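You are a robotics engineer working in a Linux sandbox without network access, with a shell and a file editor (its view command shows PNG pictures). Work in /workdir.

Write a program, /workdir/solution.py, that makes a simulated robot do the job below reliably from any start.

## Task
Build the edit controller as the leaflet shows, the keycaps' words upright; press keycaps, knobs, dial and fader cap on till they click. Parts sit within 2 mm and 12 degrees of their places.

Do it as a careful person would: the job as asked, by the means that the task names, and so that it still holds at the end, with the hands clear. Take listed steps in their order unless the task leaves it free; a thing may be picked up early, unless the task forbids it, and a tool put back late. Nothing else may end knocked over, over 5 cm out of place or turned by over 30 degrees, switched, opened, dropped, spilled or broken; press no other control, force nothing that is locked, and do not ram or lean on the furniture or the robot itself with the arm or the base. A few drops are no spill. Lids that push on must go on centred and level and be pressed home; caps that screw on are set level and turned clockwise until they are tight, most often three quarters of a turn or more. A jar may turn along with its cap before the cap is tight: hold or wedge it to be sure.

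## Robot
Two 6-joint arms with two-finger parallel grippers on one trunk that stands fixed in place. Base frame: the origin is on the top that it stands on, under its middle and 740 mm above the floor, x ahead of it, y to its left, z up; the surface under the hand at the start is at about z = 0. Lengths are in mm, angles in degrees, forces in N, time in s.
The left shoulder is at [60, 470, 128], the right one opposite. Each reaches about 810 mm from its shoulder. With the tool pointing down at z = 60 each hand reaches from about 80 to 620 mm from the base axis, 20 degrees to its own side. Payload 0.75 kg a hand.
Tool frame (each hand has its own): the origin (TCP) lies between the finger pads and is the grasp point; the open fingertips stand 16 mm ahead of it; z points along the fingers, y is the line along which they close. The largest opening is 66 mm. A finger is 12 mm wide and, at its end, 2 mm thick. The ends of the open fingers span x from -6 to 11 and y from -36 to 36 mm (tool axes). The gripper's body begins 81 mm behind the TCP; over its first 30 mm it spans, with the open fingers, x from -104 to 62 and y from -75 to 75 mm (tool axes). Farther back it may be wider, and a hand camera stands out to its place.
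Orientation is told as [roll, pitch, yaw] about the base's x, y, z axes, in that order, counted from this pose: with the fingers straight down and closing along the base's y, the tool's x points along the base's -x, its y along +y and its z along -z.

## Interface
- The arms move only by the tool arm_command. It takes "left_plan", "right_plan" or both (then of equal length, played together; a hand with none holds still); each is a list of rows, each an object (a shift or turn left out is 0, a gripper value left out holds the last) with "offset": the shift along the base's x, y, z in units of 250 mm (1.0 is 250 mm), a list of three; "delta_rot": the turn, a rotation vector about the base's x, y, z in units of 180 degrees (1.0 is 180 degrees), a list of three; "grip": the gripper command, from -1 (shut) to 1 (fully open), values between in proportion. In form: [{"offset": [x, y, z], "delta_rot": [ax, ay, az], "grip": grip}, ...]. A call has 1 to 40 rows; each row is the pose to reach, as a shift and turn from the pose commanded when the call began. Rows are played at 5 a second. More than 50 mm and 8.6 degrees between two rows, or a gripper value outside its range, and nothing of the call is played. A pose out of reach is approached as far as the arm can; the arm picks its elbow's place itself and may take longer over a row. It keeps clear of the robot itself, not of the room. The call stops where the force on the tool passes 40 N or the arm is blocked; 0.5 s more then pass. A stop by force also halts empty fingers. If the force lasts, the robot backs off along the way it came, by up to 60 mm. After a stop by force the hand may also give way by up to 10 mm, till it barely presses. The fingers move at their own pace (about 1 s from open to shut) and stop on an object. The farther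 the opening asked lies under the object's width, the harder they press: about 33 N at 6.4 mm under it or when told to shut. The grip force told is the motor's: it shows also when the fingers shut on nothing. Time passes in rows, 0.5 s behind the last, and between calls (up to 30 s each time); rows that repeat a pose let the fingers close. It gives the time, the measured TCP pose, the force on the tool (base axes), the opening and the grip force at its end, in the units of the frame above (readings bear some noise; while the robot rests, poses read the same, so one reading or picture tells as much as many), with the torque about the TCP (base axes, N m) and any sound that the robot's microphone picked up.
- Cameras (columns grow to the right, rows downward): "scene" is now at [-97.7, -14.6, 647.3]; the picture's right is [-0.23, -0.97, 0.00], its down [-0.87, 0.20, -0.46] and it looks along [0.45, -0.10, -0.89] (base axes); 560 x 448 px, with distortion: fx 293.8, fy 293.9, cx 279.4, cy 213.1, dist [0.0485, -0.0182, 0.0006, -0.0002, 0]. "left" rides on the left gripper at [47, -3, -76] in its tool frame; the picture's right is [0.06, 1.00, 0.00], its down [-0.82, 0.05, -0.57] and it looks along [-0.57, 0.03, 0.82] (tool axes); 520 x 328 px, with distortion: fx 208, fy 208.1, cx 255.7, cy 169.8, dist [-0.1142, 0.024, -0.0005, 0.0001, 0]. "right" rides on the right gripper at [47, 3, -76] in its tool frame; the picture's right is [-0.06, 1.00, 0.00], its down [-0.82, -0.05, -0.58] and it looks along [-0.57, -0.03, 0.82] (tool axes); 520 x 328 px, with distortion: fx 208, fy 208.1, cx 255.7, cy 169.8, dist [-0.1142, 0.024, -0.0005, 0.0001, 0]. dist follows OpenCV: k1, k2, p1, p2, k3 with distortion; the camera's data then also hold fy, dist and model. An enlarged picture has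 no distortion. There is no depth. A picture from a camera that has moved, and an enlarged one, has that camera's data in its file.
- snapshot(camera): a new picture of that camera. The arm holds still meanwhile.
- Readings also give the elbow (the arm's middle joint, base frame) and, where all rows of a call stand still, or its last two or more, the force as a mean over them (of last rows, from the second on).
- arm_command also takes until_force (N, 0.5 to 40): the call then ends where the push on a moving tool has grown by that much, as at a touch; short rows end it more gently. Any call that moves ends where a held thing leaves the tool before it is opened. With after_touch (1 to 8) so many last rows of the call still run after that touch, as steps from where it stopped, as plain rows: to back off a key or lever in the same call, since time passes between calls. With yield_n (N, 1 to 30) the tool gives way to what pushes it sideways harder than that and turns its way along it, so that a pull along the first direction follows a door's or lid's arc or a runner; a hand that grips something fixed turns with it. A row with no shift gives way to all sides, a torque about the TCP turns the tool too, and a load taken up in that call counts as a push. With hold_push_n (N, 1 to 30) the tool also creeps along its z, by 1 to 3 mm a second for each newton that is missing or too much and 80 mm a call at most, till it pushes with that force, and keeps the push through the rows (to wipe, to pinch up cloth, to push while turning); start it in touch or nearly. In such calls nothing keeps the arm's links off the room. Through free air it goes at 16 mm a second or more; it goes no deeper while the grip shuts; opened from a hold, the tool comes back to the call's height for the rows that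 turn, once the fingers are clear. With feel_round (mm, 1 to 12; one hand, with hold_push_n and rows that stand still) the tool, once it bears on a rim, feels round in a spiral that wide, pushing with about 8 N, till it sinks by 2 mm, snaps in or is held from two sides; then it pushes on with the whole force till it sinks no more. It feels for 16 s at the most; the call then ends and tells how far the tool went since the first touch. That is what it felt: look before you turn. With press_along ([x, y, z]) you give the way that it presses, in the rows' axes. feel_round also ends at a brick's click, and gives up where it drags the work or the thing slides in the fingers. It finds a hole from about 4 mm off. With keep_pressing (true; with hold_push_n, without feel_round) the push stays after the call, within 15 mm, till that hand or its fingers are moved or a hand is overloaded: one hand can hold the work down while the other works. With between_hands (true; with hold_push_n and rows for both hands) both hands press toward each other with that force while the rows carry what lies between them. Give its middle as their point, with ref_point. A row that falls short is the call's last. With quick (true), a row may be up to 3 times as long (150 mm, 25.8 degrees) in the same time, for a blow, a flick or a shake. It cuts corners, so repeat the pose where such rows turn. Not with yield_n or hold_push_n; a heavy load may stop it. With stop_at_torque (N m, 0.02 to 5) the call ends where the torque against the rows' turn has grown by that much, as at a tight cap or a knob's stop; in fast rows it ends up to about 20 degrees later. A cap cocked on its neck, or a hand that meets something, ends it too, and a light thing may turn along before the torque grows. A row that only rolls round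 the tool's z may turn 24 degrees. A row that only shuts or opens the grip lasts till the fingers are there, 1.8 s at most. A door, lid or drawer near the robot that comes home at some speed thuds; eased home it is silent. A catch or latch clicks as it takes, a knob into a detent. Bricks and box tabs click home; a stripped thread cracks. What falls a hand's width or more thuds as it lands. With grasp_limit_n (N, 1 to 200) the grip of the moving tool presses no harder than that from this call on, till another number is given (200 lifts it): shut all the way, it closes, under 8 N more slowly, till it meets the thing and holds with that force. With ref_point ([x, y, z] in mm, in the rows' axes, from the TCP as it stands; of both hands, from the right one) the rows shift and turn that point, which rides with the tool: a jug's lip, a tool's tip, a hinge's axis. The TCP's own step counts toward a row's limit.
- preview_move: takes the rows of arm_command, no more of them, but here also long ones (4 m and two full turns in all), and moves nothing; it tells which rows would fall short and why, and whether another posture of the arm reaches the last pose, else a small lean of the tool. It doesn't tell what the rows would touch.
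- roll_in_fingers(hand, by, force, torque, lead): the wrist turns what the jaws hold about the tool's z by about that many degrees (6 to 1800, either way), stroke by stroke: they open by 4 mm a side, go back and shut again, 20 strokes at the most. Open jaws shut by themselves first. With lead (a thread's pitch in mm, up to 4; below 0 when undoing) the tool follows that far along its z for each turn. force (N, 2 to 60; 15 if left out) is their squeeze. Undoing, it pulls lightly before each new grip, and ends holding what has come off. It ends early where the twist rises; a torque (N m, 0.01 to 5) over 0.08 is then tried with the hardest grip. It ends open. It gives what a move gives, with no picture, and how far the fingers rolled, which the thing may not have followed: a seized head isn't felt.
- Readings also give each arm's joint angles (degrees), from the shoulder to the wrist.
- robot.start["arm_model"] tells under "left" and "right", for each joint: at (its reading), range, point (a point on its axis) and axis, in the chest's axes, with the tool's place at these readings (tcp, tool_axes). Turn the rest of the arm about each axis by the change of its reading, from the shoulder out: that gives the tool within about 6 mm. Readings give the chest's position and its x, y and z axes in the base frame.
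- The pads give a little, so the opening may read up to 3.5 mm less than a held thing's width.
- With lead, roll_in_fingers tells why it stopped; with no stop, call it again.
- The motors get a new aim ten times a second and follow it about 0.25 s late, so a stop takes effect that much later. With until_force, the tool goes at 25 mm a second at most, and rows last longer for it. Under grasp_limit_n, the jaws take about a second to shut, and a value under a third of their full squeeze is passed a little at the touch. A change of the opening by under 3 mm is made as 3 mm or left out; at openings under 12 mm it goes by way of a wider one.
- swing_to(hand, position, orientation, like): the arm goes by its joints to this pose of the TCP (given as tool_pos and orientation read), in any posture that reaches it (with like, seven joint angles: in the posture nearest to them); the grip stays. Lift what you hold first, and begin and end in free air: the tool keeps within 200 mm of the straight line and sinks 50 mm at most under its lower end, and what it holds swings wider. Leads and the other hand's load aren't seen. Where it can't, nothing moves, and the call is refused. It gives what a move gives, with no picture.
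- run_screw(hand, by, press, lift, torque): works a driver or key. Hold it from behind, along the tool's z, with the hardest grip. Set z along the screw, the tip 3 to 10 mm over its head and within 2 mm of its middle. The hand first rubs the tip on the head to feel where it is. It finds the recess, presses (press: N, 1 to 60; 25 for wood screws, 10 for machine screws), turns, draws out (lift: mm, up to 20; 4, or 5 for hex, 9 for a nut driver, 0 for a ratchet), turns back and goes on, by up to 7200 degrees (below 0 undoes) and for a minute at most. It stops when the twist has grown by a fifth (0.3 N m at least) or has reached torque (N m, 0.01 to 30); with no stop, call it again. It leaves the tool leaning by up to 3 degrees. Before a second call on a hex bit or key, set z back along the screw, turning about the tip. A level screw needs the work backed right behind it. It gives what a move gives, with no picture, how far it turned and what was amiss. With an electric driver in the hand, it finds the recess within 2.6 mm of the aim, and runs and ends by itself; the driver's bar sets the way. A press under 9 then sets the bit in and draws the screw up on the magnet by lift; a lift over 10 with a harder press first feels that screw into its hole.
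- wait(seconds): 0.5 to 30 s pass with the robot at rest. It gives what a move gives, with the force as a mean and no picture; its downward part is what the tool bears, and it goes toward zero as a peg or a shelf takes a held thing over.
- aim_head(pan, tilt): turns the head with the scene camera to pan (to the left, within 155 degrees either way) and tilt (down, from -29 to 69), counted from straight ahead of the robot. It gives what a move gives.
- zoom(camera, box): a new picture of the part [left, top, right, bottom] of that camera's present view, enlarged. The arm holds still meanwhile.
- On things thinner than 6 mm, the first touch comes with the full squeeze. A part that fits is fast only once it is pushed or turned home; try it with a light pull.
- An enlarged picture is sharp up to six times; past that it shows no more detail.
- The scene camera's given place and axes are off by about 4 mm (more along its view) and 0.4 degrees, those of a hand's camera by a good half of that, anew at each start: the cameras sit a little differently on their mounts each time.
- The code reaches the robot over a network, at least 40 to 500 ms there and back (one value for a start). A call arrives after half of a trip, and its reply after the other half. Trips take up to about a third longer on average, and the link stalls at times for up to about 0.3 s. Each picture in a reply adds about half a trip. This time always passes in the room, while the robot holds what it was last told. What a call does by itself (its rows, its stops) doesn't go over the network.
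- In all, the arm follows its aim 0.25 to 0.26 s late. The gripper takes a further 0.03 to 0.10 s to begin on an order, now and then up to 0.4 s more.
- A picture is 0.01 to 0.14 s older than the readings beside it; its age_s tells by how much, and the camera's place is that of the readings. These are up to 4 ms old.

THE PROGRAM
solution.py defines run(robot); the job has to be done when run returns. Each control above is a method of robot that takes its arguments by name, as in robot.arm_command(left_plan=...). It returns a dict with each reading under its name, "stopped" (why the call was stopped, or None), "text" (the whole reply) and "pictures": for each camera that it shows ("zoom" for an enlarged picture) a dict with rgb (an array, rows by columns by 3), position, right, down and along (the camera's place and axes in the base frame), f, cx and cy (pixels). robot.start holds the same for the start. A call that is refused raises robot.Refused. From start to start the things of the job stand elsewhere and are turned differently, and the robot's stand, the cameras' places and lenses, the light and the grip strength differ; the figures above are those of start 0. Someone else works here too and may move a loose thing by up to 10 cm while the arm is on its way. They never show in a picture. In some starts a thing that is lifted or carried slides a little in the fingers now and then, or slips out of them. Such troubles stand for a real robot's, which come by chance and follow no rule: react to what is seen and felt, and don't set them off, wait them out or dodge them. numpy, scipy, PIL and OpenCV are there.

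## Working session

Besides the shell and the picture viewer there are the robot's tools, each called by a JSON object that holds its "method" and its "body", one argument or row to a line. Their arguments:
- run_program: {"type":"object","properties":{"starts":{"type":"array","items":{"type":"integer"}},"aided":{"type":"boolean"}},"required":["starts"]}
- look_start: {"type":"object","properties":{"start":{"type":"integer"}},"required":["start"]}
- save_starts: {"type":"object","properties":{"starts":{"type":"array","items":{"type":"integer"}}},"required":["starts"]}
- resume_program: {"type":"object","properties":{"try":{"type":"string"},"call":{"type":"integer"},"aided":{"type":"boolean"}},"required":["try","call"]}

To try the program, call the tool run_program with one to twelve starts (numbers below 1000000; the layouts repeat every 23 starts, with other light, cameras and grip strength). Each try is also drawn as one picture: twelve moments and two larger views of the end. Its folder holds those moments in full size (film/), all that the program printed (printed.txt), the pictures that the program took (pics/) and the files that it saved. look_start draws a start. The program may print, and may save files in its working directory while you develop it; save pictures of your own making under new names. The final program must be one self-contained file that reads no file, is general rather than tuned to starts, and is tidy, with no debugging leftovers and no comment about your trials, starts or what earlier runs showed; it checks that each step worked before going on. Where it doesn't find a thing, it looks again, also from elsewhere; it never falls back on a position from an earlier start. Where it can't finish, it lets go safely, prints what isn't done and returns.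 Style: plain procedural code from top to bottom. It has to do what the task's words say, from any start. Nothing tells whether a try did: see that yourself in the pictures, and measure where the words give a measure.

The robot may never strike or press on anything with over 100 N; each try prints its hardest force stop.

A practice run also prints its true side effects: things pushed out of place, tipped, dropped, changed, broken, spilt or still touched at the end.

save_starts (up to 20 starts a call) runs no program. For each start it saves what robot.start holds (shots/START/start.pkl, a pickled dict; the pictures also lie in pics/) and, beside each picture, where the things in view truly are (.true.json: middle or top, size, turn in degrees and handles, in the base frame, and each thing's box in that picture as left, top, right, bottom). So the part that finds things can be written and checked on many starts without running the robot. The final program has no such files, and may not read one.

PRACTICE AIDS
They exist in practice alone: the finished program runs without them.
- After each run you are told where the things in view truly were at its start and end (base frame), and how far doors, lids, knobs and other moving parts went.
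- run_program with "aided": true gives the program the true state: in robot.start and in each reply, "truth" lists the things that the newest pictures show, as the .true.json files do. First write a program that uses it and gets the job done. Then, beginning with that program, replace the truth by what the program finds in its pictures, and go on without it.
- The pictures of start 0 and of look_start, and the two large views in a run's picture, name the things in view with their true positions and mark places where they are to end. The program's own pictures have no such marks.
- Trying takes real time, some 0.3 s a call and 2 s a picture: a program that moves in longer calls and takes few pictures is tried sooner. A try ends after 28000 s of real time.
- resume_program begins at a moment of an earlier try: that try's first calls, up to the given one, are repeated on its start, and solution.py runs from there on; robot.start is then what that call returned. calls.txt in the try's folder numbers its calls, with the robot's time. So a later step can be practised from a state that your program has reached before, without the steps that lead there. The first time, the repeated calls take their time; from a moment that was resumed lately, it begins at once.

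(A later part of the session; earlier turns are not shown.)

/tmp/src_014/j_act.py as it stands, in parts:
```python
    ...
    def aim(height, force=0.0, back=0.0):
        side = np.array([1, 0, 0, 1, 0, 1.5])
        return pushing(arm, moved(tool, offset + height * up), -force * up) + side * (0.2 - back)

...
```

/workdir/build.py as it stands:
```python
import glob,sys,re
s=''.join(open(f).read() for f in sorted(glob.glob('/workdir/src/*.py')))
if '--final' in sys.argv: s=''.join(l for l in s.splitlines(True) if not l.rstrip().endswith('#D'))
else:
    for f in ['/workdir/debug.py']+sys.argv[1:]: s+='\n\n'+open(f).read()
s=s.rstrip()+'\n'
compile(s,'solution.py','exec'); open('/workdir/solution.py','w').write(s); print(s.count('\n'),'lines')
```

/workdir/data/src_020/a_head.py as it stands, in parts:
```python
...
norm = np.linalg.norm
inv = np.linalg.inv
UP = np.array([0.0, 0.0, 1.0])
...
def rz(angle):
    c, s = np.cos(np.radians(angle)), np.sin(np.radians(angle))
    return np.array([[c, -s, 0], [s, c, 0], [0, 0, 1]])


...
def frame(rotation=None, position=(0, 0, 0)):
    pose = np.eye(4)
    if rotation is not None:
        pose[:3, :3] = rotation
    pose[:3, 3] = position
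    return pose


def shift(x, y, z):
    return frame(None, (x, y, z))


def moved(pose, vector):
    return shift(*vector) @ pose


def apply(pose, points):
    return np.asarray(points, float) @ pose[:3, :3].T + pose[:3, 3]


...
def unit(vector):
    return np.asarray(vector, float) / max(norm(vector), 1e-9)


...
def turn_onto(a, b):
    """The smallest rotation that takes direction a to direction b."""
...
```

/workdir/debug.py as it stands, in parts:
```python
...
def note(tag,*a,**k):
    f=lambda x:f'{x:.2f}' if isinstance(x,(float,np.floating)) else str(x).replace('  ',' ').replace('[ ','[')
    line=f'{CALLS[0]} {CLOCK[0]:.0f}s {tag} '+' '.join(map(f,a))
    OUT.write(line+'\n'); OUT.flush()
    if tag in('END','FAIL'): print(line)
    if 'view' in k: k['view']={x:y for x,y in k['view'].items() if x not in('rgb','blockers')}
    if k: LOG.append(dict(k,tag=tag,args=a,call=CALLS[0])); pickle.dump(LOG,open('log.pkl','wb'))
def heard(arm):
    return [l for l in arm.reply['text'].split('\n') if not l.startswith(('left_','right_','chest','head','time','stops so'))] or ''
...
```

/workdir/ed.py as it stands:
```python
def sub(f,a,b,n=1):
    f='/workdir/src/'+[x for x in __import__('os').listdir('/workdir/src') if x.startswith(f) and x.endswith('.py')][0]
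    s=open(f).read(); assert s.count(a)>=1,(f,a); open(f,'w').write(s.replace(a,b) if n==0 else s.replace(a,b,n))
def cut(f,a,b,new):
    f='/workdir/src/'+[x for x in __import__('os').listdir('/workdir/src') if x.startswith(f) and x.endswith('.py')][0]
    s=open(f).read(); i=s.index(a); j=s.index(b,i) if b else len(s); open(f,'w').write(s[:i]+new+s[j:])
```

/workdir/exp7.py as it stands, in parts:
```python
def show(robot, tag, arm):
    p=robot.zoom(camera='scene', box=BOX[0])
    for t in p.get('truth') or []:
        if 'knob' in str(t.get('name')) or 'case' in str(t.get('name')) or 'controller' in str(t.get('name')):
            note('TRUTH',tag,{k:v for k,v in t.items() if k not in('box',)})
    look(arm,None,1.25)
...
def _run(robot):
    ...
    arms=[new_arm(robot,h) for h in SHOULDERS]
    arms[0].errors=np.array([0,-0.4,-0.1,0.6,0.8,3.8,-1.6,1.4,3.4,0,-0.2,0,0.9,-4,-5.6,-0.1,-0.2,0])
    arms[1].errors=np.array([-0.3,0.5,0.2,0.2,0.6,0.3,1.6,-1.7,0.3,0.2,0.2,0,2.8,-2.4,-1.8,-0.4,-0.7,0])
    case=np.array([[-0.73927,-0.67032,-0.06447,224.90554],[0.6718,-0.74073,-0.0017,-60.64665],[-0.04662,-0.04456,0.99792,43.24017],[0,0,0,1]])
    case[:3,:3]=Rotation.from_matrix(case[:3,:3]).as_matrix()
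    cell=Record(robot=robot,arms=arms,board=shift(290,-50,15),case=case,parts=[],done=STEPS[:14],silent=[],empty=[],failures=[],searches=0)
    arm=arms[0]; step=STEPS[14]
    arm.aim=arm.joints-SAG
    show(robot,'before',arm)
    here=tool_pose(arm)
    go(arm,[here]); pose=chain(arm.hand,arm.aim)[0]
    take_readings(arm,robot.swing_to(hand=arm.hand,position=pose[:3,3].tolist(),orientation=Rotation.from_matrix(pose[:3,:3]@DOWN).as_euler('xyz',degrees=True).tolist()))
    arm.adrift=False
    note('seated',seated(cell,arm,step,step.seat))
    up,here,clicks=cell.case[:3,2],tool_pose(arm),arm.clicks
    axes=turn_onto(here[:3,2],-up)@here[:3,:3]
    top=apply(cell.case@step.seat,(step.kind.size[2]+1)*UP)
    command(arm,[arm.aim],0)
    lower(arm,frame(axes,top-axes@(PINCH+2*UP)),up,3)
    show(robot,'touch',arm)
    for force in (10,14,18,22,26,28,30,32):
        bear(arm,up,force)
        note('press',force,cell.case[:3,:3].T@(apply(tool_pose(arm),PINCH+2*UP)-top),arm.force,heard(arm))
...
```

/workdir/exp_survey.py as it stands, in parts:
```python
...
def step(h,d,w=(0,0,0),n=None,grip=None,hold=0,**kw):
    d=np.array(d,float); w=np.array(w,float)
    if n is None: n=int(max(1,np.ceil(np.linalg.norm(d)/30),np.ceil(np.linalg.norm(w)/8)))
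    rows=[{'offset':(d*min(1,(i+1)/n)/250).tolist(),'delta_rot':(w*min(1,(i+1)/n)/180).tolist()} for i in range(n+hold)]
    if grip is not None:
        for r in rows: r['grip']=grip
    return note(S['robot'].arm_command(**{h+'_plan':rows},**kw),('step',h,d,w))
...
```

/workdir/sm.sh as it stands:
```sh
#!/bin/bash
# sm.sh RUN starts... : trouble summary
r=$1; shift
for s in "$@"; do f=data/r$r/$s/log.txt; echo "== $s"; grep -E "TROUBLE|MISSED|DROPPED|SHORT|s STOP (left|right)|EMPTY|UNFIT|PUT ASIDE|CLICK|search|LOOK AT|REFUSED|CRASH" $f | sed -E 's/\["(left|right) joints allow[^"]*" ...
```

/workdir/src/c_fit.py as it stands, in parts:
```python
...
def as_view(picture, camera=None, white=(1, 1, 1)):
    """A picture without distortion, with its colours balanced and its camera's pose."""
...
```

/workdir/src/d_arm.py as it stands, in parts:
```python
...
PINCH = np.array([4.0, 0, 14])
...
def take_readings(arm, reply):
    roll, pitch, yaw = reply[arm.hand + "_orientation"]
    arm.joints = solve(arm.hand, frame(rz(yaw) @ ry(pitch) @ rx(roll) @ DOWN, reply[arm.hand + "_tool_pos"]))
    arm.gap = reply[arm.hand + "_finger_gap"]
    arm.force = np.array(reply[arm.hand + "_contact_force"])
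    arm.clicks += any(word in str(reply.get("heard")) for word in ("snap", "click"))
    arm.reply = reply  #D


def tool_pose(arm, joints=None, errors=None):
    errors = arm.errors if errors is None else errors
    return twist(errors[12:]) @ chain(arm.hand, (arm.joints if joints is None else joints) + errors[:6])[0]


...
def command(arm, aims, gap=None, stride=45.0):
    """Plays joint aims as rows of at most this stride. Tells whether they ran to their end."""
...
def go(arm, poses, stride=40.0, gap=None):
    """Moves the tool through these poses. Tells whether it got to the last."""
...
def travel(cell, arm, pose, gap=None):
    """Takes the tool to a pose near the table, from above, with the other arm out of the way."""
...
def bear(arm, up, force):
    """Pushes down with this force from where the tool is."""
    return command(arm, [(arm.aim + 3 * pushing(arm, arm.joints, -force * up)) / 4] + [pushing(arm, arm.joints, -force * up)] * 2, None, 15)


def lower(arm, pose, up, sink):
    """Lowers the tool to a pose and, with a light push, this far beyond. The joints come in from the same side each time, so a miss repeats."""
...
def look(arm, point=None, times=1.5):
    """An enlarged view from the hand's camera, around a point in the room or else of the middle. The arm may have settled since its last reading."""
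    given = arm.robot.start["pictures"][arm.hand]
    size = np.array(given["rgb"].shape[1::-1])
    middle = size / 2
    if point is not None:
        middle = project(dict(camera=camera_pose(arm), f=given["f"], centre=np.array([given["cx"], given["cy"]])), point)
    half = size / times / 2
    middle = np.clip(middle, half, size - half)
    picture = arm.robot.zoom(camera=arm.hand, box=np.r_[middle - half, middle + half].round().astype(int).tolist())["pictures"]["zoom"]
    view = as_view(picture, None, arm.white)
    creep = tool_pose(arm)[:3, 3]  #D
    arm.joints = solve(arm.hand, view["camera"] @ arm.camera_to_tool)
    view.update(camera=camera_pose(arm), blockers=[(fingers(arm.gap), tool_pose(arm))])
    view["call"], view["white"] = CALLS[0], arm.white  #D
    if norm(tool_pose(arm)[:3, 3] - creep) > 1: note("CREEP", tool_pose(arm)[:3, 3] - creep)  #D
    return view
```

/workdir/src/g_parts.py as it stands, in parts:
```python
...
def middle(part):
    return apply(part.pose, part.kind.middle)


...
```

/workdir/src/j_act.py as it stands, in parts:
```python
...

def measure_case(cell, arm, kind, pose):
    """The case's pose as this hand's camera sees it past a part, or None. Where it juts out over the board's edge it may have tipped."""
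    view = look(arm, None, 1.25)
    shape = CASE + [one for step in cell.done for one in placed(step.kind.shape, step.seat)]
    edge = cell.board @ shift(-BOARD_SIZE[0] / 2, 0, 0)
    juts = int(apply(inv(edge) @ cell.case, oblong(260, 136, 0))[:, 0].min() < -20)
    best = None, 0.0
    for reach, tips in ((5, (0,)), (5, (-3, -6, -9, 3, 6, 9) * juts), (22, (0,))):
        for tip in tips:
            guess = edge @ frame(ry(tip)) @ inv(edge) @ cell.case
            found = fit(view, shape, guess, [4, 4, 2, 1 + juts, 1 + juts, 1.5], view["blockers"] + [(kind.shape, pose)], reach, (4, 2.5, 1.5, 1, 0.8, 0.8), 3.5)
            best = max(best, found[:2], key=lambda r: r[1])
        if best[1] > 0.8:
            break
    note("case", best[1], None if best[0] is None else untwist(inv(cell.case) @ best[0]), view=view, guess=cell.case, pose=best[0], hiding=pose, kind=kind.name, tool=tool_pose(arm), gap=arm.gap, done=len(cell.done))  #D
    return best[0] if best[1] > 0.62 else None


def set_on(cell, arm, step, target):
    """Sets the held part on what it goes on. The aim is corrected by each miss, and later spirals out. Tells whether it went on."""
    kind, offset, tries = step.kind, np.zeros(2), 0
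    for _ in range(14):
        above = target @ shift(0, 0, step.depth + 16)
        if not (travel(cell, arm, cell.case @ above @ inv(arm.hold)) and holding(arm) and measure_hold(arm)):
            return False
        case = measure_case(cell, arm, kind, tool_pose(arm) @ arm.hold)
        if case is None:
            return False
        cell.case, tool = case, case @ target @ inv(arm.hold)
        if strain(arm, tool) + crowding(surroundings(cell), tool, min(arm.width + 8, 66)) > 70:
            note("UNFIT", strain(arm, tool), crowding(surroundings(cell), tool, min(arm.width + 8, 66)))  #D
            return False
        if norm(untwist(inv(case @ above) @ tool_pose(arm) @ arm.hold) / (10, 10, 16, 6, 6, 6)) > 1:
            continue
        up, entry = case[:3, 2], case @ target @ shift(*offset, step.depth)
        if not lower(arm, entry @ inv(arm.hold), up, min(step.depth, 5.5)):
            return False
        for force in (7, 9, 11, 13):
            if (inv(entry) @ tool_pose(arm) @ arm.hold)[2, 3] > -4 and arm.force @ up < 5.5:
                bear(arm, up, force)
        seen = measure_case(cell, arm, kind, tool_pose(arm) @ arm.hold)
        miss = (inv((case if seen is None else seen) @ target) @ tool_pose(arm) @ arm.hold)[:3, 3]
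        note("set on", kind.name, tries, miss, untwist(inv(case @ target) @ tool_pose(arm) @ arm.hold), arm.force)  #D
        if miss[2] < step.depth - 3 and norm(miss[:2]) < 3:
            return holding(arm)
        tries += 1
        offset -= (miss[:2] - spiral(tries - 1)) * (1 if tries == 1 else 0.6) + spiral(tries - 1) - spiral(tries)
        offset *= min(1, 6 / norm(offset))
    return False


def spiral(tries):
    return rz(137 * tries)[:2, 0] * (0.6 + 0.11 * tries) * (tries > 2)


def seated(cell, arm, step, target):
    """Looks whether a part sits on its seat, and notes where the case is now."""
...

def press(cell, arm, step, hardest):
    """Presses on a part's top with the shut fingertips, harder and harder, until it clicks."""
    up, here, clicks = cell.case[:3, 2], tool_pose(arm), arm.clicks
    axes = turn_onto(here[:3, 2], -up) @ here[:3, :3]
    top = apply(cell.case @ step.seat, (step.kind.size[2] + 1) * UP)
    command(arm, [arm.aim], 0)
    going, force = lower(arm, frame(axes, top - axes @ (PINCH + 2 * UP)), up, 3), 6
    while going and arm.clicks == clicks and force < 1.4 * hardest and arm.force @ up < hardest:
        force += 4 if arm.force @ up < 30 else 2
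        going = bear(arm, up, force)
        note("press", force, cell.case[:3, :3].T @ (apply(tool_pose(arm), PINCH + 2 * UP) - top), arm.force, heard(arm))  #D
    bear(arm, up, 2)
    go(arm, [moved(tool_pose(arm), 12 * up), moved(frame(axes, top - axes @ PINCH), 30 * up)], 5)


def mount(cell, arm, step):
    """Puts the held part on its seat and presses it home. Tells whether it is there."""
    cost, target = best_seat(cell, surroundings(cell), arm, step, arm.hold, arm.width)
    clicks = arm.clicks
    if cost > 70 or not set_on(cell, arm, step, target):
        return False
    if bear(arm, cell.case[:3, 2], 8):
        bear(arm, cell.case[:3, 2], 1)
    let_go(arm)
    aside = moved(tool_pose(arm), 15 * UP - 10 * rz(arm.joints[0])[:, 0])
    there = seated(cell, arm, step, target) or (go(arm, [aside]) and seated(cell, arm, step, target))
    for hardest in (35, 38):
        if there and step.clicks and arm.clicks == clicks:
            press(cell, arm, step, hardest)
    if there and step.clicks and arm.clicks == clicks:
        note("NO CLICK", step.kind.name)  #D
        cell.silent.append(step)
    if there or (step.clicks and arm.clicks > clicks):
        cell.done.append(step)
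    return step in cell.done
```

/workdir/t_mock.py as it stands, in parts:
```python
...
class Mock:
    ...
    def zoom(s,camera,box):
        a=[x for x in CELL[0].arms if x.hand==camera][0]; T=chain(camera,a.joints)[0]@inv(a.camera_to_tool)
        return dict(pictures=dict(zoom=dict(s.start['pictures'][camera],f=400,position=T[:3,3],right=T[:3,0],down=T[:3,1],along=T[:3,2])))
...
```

```bash
cd /workdir; cat ed.py; python3 - <<'E'
from ed import *
sub('d_','''    arm.clicks += any(word in str(reply.get("heard")) for word in ("snap", "click"))
    arm.reply = reply  #D
''','''    listen(arm, reply)
    arm.reply = reply  #D


def listen(arm, reply):
    arm.clicks += any(word in str(reply.get("heard")) for word in ("snap", "click"))
''')
sub('d_','''    picture = arm.robot.zoom(camera=arm.hand, box=np.r_[middle - half, middle + half].round().astype(int).tolist())["pictures"]["zoom"]
    view = as_view(picture, None, arm.white)
''','''    reply = arm.robot.zoom(camera=arm.hand, box=np.r_[middle - half, middle + half].round().astype(int).tolist())
    listen(arm, reply)
    view = as_view(reply["pictures"]["zoom"], None, arm.white)
''')
sub('j_','''        up, entry = case[:3, 2], case @ target @ shift(*offset, step.depth)
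        if not lower(arm, entry @ inv(arm.hold), up, min(step.depth, 5.5)):
            return False
        for force in (7, 9, 11, 13):
            if (inv(entry) @ tool_pose(arm) @ arm.hold)[2, 3] > -4 and arm.force @ up < 5.5:
                bear(arm, up, force)
        seen = measure_case(cell, arm, kind, tool_pose(arm) @ arm.hold)
        miss = (inv((case if seen is None else seen) @ target) @ tool_pose(arm) @ arm.hold)[:3, 3]
''','''        if not lower(arm, case @ target @ shift(*offset, step.depth) @ inv(arm.hold), case[:3, 2], min(step.depth, 5.5)):
            return False
        miss = slide_on(cell, arm, step, target)
''')
sub('j_','''def set_on(cell, arm, step, target):''','''def slide_on(cell, arm, step, target):
    """Pushes the held part lightly until it slides on or bears; the case may tip meanwhile. Returns how far the part is from its seat."""
    case = cell.case
    for _ in range(2):
        for force in (7, 9, 11, 13):
            if (inv(case @ target) @ tool_pose(arm) @ arm.hold)[2, 3] > step.depth - 4 and arm.force @ case[:3, 2] < 5.5:
                bear(arm, case[:3, 2], force)
        seen = measure_case(cell, arm, step.kind, tool_pose(arm) @ arm.hold)
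        case = case if seen is None else seen
        miss = (inv(case @ target) @ tool_pose(arm) @ arm.hold)[:3, 3]
        if miss[2] < step.depth - 3 or norm(miss[:2]) > 1.5 or arm.force @ case[:3, 2] > 5.5:
            break
        note("AGAIN", miss, arm.force)  #D
    return miss


def set_on(cell, arm, step, target):''')
cut('j_','def press(cell','def mount(cell','''def press(cell, arm, step, lean, offset):
    """Presses on a part's top with the shut fingertips, harder and harder and at last rocking, until it clicks.

    Where the case tips, the push follows it. Returns the way the case's top faced then, and how far the fingertips were from the part's middle.
    """
    case, here, clicks, tips = cell.case, tool_pose(arm), arm.clicks, PINCH + 2 * UP
    axes, top = turn_onto(here[:3, 2], -lean) @ here[:3, :3], step.seat @ shift(0, 0, step.kind.size[2] + 1)
    first = frame(axes, apply(case @ top, (*offset, 0)) - axes @ tips)
    command(arm, [arm.aim], 0)
    going, force = lower(arm, first, case[:3, 2], 3), 6
    while going and arm.clicks == clicks and force < 50 and arm.force @ case[:3, 2] < 34:
        if force > 10 and apply(inv(case @ top) @ tool_pose(arm), tips)[2] < -4.5:
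            seen = measure_case(cell, arm, step.kind, case @ step.seat)
            case = case if seen is None else seen
        force += 4 if arm.force @ case[:3, 2] < 28 else 2
        going = bear(arm, case[:3, 2], force)
        note("press", force, apply(inv(case @ top) @ tool_pose(arm), tips), arm.force, heard(arm))  #D
    miss = apply(inv(case @ top) @ tool_pose(arm), tips)[:2]
    for angle in (0, 180, 90, 270):
        if going and arm.clicks == clicks:
            going = bear(arm, unit(case[:3, :3] @ rz(angle) @ (0.25, 0, 1)), force - 3)
            note("ROCK", angle, apply(inv(case @ top) @ tool_pose(arm), tips), arm.force, heard(arm))  #D
    bear(arm, case[:3, 2], 2)
    go(arm, [moved(tool_pose(arm), 12 * case[:3, 2]), moved(first, 30 * cell.case[:3, 2])], 5)
    return case[:3, 2], miss


def press_home(cell, arm, step, clicks):
    """Presses a seated part until there is a click beyond this count, each time with a better aim."""
    lean, offset = cell.case[:3, 2], np.zeros(2)
    for tries in range(4):
        if arm.clicks == clicks and (tries == 0 or seated(cell, arm, step, step.seat)):
            lean, miss = press(cell, arm, step, lean, offset + spiral(tries + 1))
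            offset = np.clip(offset - 0.7 * miss, -3, 3)
    if arm.clicks == clicks:
        note("NO CLICK", step.kind.name)  #D
        cell.silent.append(step)


''')
sub('j_','''    for hardest in (35, 38):
        if there and step.clicks and arm.clicks == clicks:
            press(cell, arm, step, hardest)
    if there and step.clicks and arm.clicks == clicks:
        note("NO CLICK", step.kind.name)  #D
        cell.silent.append(step)
''','''    if there and step.clicks:
        press_home(cell, arm, step, clicks)
''')
E
grep -n "def press" -A52 src/j_act.py | tail -30
```

```text
def sub(f,a,b,n=1):
    f='/workdir/src/'+[x for x in __import__('os').listdir('/workdir/src') if x.startswith(f) and x.endswith('.py')][0]
    s=open(f).read(); assert s.count(a)>=1,(f,a); open(f,'w').write(s.replace(a,b) if n==0 else s.replace(a,b,n))
def cut(f,a,b,new):
    f='/workdir/src/'+[x for x in __import__('os').listdir('/workdir/src') if x.startswith(f) and x.endswith('.py')][0]
    s=open(f).read(); i=s.index(a); j=s.index(b,i) if b else len(s); open(f,'w').write(s[:i]+new+s[j:])
288-
289-
290:def press_home(cell, arm, step, clicks):
291-    """Presses a seated part until there is a click beyond this count, each time with a better aim."""
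292-    lean, offset = cell.case[:3, 2], np.zeros(2)
293-    for tries in range(4):
294-        if arm.clicks == clicks and (tries == 0 or seated(cell, arm, step, step.seat)):
295-            lean, miss = press(cell, arm, step, lean, offset + spiral(tries + 1))
296-            offset = np.clip(offset - 0.7 * miss, -3, 3)
297-    if arm.clicks == clicks:
298-        note("NO CLICK", step.kind.name)  #D
299-        cell.silent.append(step)
300-
301-
302-def mount(cell, arm, step):
303-    """Puts the held part on its seat and presses it home. Tells whether it is there."""
304-    cost, target = best_seat(cell, surroundings(cell), arm, step, arm.hold, arm.width)
305-    clicks = arm.clicks
306-    if cost > 70 or not set_on(cell, arm, step, target):
307-        return False
308-    if bear(arm, cell.case[:3, 2], 8):
309-        bear(arm, cell.case[:3, 2], 1)
310-    let_go(arm)
311-    aside = moved(tool_pose(arm), 15 * UP - 10 * rz(arm.joints[0])[:, 0])
312-    there = seated(cell, arm, step, target) or (go(arm, [aside]) and seated(cell, arm, step, target))
313-    if there and step.clicks:
314-        press_home(cell, arm, step, clicks)
315-    if there or (step.clicks and arm.clicks > clicks):
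316-        cell.done.append(step)
317-    return step in cell.done
```

```bash
cd /workdir; python3 - <<'E'
from ed import *
sub('j_','''    command(arm, [arm.aim], 0)
    going, force = lower(arm, first, case[:3, 2], 3), 6
''','''    going, force = travel(cell, arm, moved(first, 30 * case[:3, 2]), 0) and lower(arm, first, case[:3, 2], 3), 6
''')
sub('j_','''            seen = measure_case(cell, arm, step.kind, case @ step.seat)
            case = case if seen is None else seen
        force +=''','''            case = measure_case(cell, arm, step.kind, case @ step.seat, case)
        force +=''')
sub('j_','''        seen = measure_case(cell, arm, step.kind, tool_pose(arm) @ arm.hold)
        case = case if seen is None else seen
''','''        case = measure_case(cell, arm, step.kind, tool_pose(arm) @ arm.hold, case)
''')
sub('j_','''def measure_case(cell, arm, kind, pose):
    """The case's pose as this hand's camera sees it past a part, or None. Where''','''def measure_case(cell, arm, kind, pose, otherwise=None):
    """The case's pose, if this hand's camera sees it past a part. Where''')
sub('j_','''    return best[0] if best[1] > 0.62 else None''','''    return best[0] if best[1] > 0.62 else otherwise''')
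sub('j_','''        if arm.clicks == clicks and (tries == 0 or seated(cell, arm, step, step.seat)):
            lean, miss = press(cell, arm, step, lean, offset + spiral(tries + 1))
            offset = np.clip(offset - 0.7 * miss, -3, 3)
''','''        if arm.clicks == clicks and tries:
            cell.case = measure_case(cell, arm, step.kind, cell.case @ step.seat, cell.case)
        if arm.clicks == clicks:
            lean, miss = press(cell, arm, step, lean, offset + spiral(tries + 1))
            offset = np.clip(offset - 0.7 * miss, -3, 3)
''')
s=open('exp7.py').read()
i=s.index("    up,here,clicks=cell.case")
s=s[:i]+'''    clicks=arm.clicks
    lean,offset=cell.case[:3,2],np.array(OFFSET,float)
    for tries in range(4):
        if arm.clicks==clicks:
            lean,miss=press(cell,arm,step,lean,offset+spiral(tries+1)); offset=np.clip(offset-0.7*miss,-3,3); note('offset',offset)
    import re
    print(''.join(re.sub(r'\\[.(left|right) joints allow[^"]*.','[',l) for l in open('log.txt') if 'TRUTH' not in l and 'CREEP' not in l))
OFFSET=(0,0)
'''
s=s.replace("    show(robot,'before',arm)\n","")
open('exp7.py','w').write(s)
E
python3 build.py exp7.py
```

```text
1717 lines
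```

{"method": "resume_program", "body": {
  "try": "022_start89",
  "call": 601
}}

```text
start 89: the program ran to its end; ended at 953 s after 21 calls; force stops 0; side effects: none; picture: runs/024_start89/film.png
truly, at the start (base frame, mm): controller case middle [228.0, -56.0, 37.0], turned 138.0 degrees; key switch middle [245.0, 115.0, 28.0], turned 18.0 degrees; key switch middle [262.0, 243.0, 28.0], turned -23.0 degrees; key switch middle [212.0, 104.0, 28.0], turned 87.0 degrees; key switch middle [141.0, 147.0, 9.0], turned -116.0 degrees; key switch middle [235.0, 170.0, 28.0], turned -76.0 degrees; key switch middle [274.0, 153.0, 28.0], turned -71.0 degrees; shuttle ring middle [350.0, -250.0, 21.0], turned -90.0 degrees; keycap middle [273.0, -295.0, 22.0], turned -99.0 degrees; keycap middle [195.0, -231.0, 22.0], turned 48.0 degrees; keycap middle [273.0, -355.0, 22.0], turned -85.0 degrees; keycap middle [197.0, -351.0, 22.0], turned 72.0 degrees; keycap middle [290.0, -227.0, 22.0], turned 120.0 degrees; keycap middle [215.0, -295.0, 22.0], turned -94.0 degrees; jog dial middle [346.0, -361.0, 25.0], turned 174.0 degrees; encoder knob middle [321.0, 158.0, 24.0], turned -28.0 degrees
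truly, at the end (base frame, mm): controller case middle [226.0, -57.0, 37.0], turned 138.0 degrees; key switch middle [255.0, -120.0, 48.0], turned 48.0 degrees; key switch middle [316.0, -105.0, 51.0], turned -42.0 degrees; key switch middle [290.0, -81.0, 50.0], turned 48.0 degrees; key switch middle [263.0, -57.0, 49.0], turned -132.0 degrees; key switch middle [281.0, -144.0, 49.0], turned 48.0 degrees; shuttle ring middle [350.0, -250.0, 21.0], turned -90.0 degrees; keycap middle [281.0, -144.0, 63.0], turned 137.0 degrees; keycap middle [254.0, -120.0, 62.0], turned 138.0 degrees; keycap middle [227.0, -96.0, 61.0], turned 137.0 degrees; keycap middle [315.0, -106.0, 65.0], turned 138.0 degrees; keycap middle [289.0, -81.0, 64.0], turned 138.0 degrees; keycap middle [262.0, -57.0, 63.0], turned 138.0 degrees; jog dial middle [346.0, -361.0, 25.0], turned 174.0 degrees; encoder knob middle [148.0, -47.0, 49.0], turned -75.0 degrees; encoder knob middle [116.0, -17.0, 47.0], turned 12.0 degrees
7 934s case 0.88 [0.2 -1.4 0.1 -0.1 -0.1 0.1]
8 934s after knob 0.65 [0.  0.1 1.6 -0.5 0.1 1.8]
8 934s seated True
14 943s press 10 [1.2 -0. -2.6] [-0.3 -3.2 8. ] []
15 944s press 14 [4.  1.8 -7.9] [-0.2 -1.9 10. ] []
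16 944s case 0.89 [2.  1.8 3.1 -3.5 3.9 0. ]
17 946s press 18 [1.1 -0.9 -1.1] [-2.3 -2. 19.5] []
18 947s press 22 [1. -0.8 -1.3] [-2.2 -2.2 25.9] []
19 948s SOUND ['heard: snap'] ['heard']
19 948s press 26 [0.5 -0.9 -2.3] [-3. -5.8 30.6] [, 'heard: snap']
21 953s offset [-0.4 0.6]
```

```bash
cd /workdir; sed -i 's/^OFFSET=.*/OFFSET=(3,2)/' exp7.py; python3 build.py exp7.py
```

```text
1717 lines
```

{"method": "resume_program", "body": {
  "try": "022_start89",
  "call": 601
}}

```text
start 89: the program ran to its end; ended at 975 s after 37 calls; force stops 0; side effects: none; picture: runs/025_start89/film.png
truly, at the start (base frame, mm): controller case middle [228.0, -56.0, 37.0], turned 138.0 degrees; key switch middle [245.0, 115.0, 28.0], turned 18.0 degrees; key switch middle [262.0, 243.0, 28.0], turned -23.0 degrees; key switch middle [212.0, 104.0, 28.0], turned 87.0 degrees; key switch middle [141.0, 147.0, 9.0], turned -116.0 degrees; key switch middle [235.0, 170.0, 28.0], turned -76.0 degrees; key switch middle [274.0, 153.0, 28.0], turned -71.0 degrees; shuttle ring middle [350.0, -250.0, 21.0], turned -90.0 degrees; keycap middle [273.0, -295.0, 22.0], turned -99.0 degrees; keycap middle [195.0, -231.0, 22.0], turned 48.0 degrees; keycap middle [273.0, -355.0, 22.0], turned -85.0 degrees; keycap middle [197.0, -351.0, 22.0], turned 72.0 degrees; keycap middle [290.0, -227.0, 22.0], turned 120.0 degrees; keycap middle [215.0, -295.0, 22.0], turned -94.0 degrees; jog dial middle [346.0, -361.0, 25.0], turned 174.0 degrees; encoder knob middle [321.0, 158.0, 24.0], turned -28.0 degrees
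truly, at the end (base frame, mm): controller case middle [226.0, -57.0, 37.0], turned 138.0 degrees; key switch middle [255.0, -120.0, 48.0], turned 48.0 degrees; key switch middle [316.0, -106.0, 51.0], turned -42.0 degrees; key switch middle [263.0, -57.0, 49.0], turned -132.0 degrees; key switch middle [281.0, -144.0, 49.0], turned 48.0 degrees; shuttle ring middle [350.0, -250.0, 21.0], turned -90.0 degrees; keycap middle [280.0, -144.0, 63.0], turned 137.0 degrees; keycap middle [254.0, -120.0, 62.0], turned 138.0 degrees; keycap middle [227.0, -95.0, 61.0], turned 137.0 degrees; keycap middle [315.0, -106.0, 65.0], turned 138.0 degrees; keycap middle [289.0, -82.0, 64.0], turned 138.0 degrees; keycap middle [262.0, -57.0, 63.0], turned 138.0 degrees; jog dial middle [346.0, -361.0, 25.0], turned 174.0 degrees; encoder knob middle [148.0, -47.0, 49.0], turned -75.0 degrees; encoder knob middle [116.0, -17.0, 47.0], turned 0.0 degrees; fader cap middle [206.0, -51.0, 51.0], turned -43.0 degrees
7 934s case 0.88 [0.2 -1.4 0.1 -0.1 -0.1 0.1]
8 934s after knob 0.65 [0.1 0.1 1.6 -0.4 -0.  2.1]
8 934s seated True
14 942s press 10 [5.3 1.7 -2.5] [-1.2 -3.1 7.1] []
15 944s press 14 [8.5 2.7 -8.2] [-1.3 -1.5 10.2] []
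16 944s case 0.91 [2.  2.  3.1 -3.3 3.8 -0. ]
17 946s press 18 [6.1 0.2 -2.4] [-1. -0.9 17.9] []
18 947s press 22 [6.2 0.4 -2.4] [-2. -3.2 25.5] []
19 948s press 26 [6.2 0.5 -2.5] [-1.8 -2.9 29.1] []
20 949s press 28 [6.2 0.4 -2.5] [-2.1 -2.8 29.7] []
21 950s press 30 [6.2 0.5 -2.5] [-2.4 -5.6 35.5] []
22 952s ROCK 0 [6.2 0.3 -2.6] [-5.6 -2.3 29.1] []
23 953s STOP left None [104.6 -19.6 62.3] ["left hand out of reach, approached as far as the arm can: row 3 (row 3: the arm would meet the robot's body; short by 6.0 mm and 1.0 degrees)", "left joints allow a turn about the tool's z of: [60.0, -180.0]"]
23 953s ROCK 180 [6.2 0.4 -2.6] [-0.8 -9. 31.5] ["left hand out of reach, approached as far as the arm can: row 3 (row 3: the arm would meet the robot's body; short by 6.0 mm and 1.0 degrees)", "left joints allow a turn about the tool's z of: [60.0, -180.0]"]
25 956s SHORT left [0.4 1.5 3. -0.6 0.7 0. ] [-85.9 29.2 71.9  2.9 78.6 11.9] []
25 956s offset [-1.3 1.7]
26 958s SHORT left [0.4 1.8 3.4 0.1 -0.1 0.5] [-84.2 24.9 74.6 -0.8 80.4 14. ] []
30 965s press 10 [1.4 2.3 -2.9] [-0.8 -3.1 7.2] []
31 966s press 14 [4.  3.2 -7.9] [-1.4 -2. 11.7] []
32 966s case 0.93 [2.1 2.2 3.2 -3.5 3.9 -0. ]
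33 968s press 18 [1.  0.4 -1.1] [-0.9 -4.6 18.1] []
34 969s press 22 [2.  0.7 -1.6] [-1.9 -5.6 24.4] []
35 970s SOUND ['heard: snap'] ['heard']
35 970s press 26 [1.1 0.9 -2. ] [-2.5 -5.9 25.3] [, 'heard: snap']
37 975s offset [-2.1 1.1]
```

```bash
cd /workdir; python3 - <<'E'
from ed import *
cut('j_','def press(cell','def mount(cell','''def press(cell, arm, step, lean, offset, hardest):
    """Presses on a part's top with the shut fingertips, harder and harder, until it clicks. Where the case tips, the push follows it.

    Returns the way that the case's top faced then, and how far the fingertips were from the part's middle.
    """
    case, here, clicks, tips = cell.case, tool_pose(arm), arm.clicks, PINCH + 2 * UP
    axes, top = turn_onto(here[:3, 2], -lean) @ here[:3, :3], step.seat @ shift(0, 0, step.kind.size[2] + 1)
    touch = frame(axes, apply(case @ top, (*offset, 0)) - axes @ tips)
    above = moved(touch, 30 * case[:3, 2])
    going, force = travel(cell, arm, above, 0) and lower(arm, touch, case[:3, 2], 3), 6
    while going and arm.clicks == clicks and force < 1.4 * hardest and arm.force @ case[:3, 2] < hardest:
        if force > 10 and apply(inv(case @ top) @ tool_pose(arm), tips)[2] < -4.5:
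            case = measure_case(cell, arm, step.kind, case @ step.seat, case)
        force += 4 if arm.force @ case[:3, 2] < 30 else 2
        going = bear(arm, case[:3, 2], force)
        note("press", force, apply(inv(case @ top) @ tool_pose(arm), tips), arm.force, heard(arm))  #D
    miss = apply(inv(case @ top) @ tool_pose(arm), tips)[:2]
    bear(arm, case[:3, 2], 2)
    go(arm, [moved(tool_pose(arm), 12 * case[:3, 2]), above], 5)
    return case[:3, 2], miss


def press_home(cell, arm, step, clicks):
    """Presses a seated part until there is a click beyond this count. A part that is pressed off its middle cocks, so the aim is corrected."""
    lean, offset = cell.case[:3, 2], np.zeros(2)
    for tries in range(5):
        if arm.clicks > clicks:
            return
        if tries:
            note("PRESS AGAIN", step.kind.name, offset)  #D
            cell.case = measure_case(cell, arm, step.kind, cell.case @ step.seat, cell.case)
        lean, miss = press(cell, arm, step, lean, offset + 2 * spiral(tries + 1), 37 if tries else 33)
        offset = np.clip(offset - 0.7 * miss, -4, 4)
    if arm.clicks == clicks:
        note("NO CLICK", step.kind.name)  #D
        cell.silent.append(step)


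''')
E
python3 build.py; cat t_mock.py | head -60; sed -i 's/NO CLICK/CLICK/; s/|CLICK|/|CLICK|AGAIN|/' sm.sh
```

```text
1679 lines
# kinematic mock with random faults: only finds crashes
import dev,traceback,collections
from dev import *
S=pickle.load(open('data/scene.pkl','rb')); PARTS=pickle.load(open('data/parts.pkl','rb'))
class Mock:
    class Refused(Exception): pass
    def __init__(s,n):
        s.start=pickle.load(open(f'shots/{n}/start.pkl','rb')); s.r=dict(s.start); s.cmd={}; s.n=0; s.shut={}
        for h in SHOULDERS:
            ro,p,y=s.r[h+'_orientation']; s.cmd[h]=chain(h,solve(h,frame(rz(y)@ry(p)@rx(ro)@DOWN,s.r[h+'_tool_pos']))-SAG)[0]
    def rep(s,h,stop=None):
        T=chain(h,solve(h,s.cmd[h])+SAG)[0]; s.r=dict(s.r,stopped=stop,heard='snap' if rng.random()<.15 else None)
        s.r[h+'_tool_pos']=T[:3,3]; s.r[h+'_orientation']=Rotation.from_matrix(T[:3,:3]@DOWN).as_euler('xyz',degrees=True); return s.r
    def arm_command(s,**k):
        s.n+=1; (key,rows),=k.items(); h=key[:-5]; a=T0=s.cmd[h]; assert 0<len(rows)<=40
        for r in rows:
            b=frame(turn(np.array(r['delta_rot'])*180)@T0[:3,:3],T0[:3,3]+250*np.array(r['offset']))
            assert np.isfinite(b).all() and norm((a-b)[:3,3])<50 and norm(turn_vector(inv(a)@b))<8.6; a=b
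            if 'grip' in r:
                arm=[x for x in CELL[0].arms if x.hand==h][0]; g=(r['grip']+1)*33
                s.r[h+'_finger_gap']=g if g>0 else arm.width-1 if rng.random()>P else 0
        if s.r[h+'_finger_gap']<40 and rng.random()<P/15: s.r[h+'_finger_gap']=0
        s.cmd[h]=a
        if rng.random()<P/15: s.cmd[h]=chain(h,solve(h,a)+SAG)[0]; return s.rep(h,'force')
        return s.rep(h)
    def swing_to(s,hand,position,orientation):
        ro,p,y=orientation; s.cmd[hand]=frame(rz(y)@ry(p)@rx(ro)@DOWN,position); return s.rep(hand)
    def aim_head(s,**k): return s.r
    def zoom(s,camera,box):
        a=[x for x in CELL[0].arms if x.hand==camera][0]; T=chain(camera,a.joints)[0]@inv(a.camera_to_tool)
        return dict(pictures=dict(zoom=dict(s.start['pictures'][camera],f=400,position=T[:3,3],right=T[:3,0],down=T[:3,1],along=T[:3,2])))
def ffit(view,shape,guess,*a,**k): return guess@twist(rng.normal(0,.3,6)),(.9 if rng.random()>P*2 else .3),np.eye(6)*.01
def fparts(cell,view,kinds):
    for k,pose in PARTS[N]:
        k=KINDS[k]
        if k in kinds and missing(cell,k)>0 and rng.random()>P and not any(norm((p.pose-pose)[:3,3])<15 for p in cell.parts):
            if rng.random()<P/3: pose=cell.case@shift(rng.uniform(-100,0),rng.uniform(-50,50),0)
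            cell.parts.append(Record(kind=k,pose=pose,known=rng.random()>.2,looks=[],seen_close=False))
def fview(cell):
    CELL[:]=[cell]
    for arm in cell.arms: park(arm)
    cell.board,cell.case=S[N][1],S[N][2]; return None if rng.random()<P else as_view(cell.robot.start['pictures']['scene'])
dev.fit,dev.find_parts,dev.head_view=ffit,fparts,fview
dev.calibrate=lambda *a:True; dev.read_faces=lambda v,k,p:(p,rng.random()>P,.8); dev.locate=lambda *a:(None,0); dev.leads=lambda *a:[]
dev.watched=lambda r:r; dev.heard=lambda a:''; dev.wide_picture=lambda r:0
C=collections.Counter(); dev.note=lambda t,*a,**k:C.update([t]); CELL=[]
_plan=dev.plan
def tplan(cell,parts,step,few):
    t=time.time(); m=_plan(cell,parts,step,few)
    if time.time()-t>3: print('slow plan',round(time.time()-t),parts[0].kind.name,len(parts),middle(parts[0]),parts[0].pose[2,2],apply(inv(cell.case),middle(parts[0])),untwist(cell.case),STEPS.index(step),m and m.cost,flush=True)
    return m
dev.plan=tplan
for seed in range(int(sys.argv[1]),int(sys.argv[2])):
    rng=np.random.default_rng(seed); N=list(PARTS)[seed%len(PARTS)]; P=(0,.03,.08)[seed%3]; t0=time.time(); C.clear()
    try: run(Mock(N))
    except Exception: traceback.print_exc(limit=-3)
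    print(seed,N,P,round(time.time()-t0),{k:v for k,v in C.items() if k.isupper() and k!='CREEP' or k=='search'},flush=True)
```

```bash
cd /workdir; (timeout 550 python3 t_mock.py 0 4 > /tmp/m0.txt 2>&1 & timeout 550 python3 t_mock.py 4 8 > /tmp/m1.txt 2>&1 & wait); cat /tmp/m0.txt /tmp/m1.txt | cut -c1-260; nproc
```

```text
All parts are mounted.
0 0 0 5 {'MOVE': 25, 'END': 1}
All parts are mounted.
1 3 0.03 5 {'MOVE': 23, 'END': 1}
All parts are mounted.
2 7 0.08 7 {'MOVE': 39, 'MISSED': 5, 'DROPPED': 1, 'TROUBLE': 2, 'STOP': 4, 'SHORT': 2, 'search': 3, 'PUT ASIDE': 1, 'END': 1}
All parts are mounted.
3 8 0 5 {'MOVE': 22, 'END': 1}
All parts are mounted.
4 10 0.03 6 {'MOVE': 28, 'STOP': 1, 'SHORT': 1, 'END': 1}
All parts are mounted.
5 14 0.08 5 {'MOVE': 24, 'STOP': 4, 'SHORT': 4, 'UNFIT': 1, 'TROUBLE': 2, 'DROPPED': 1, 'search': 1, 'MISSED': 2, 'END': 1}
All parts are mounted.
6 15 0 6 {'MOVE': 26, 'END': 1}
All parts are mounted.
7 16 0.03 5 {'MOVE': 22, 'STOP': 1, 'SHORT': 1, 'MISSED': 1, 'END': 1}
2
```

```bash
cd /workdir; python3 build.py; cp solution.py data/solution_026.py
```

```text
1679 lines
```

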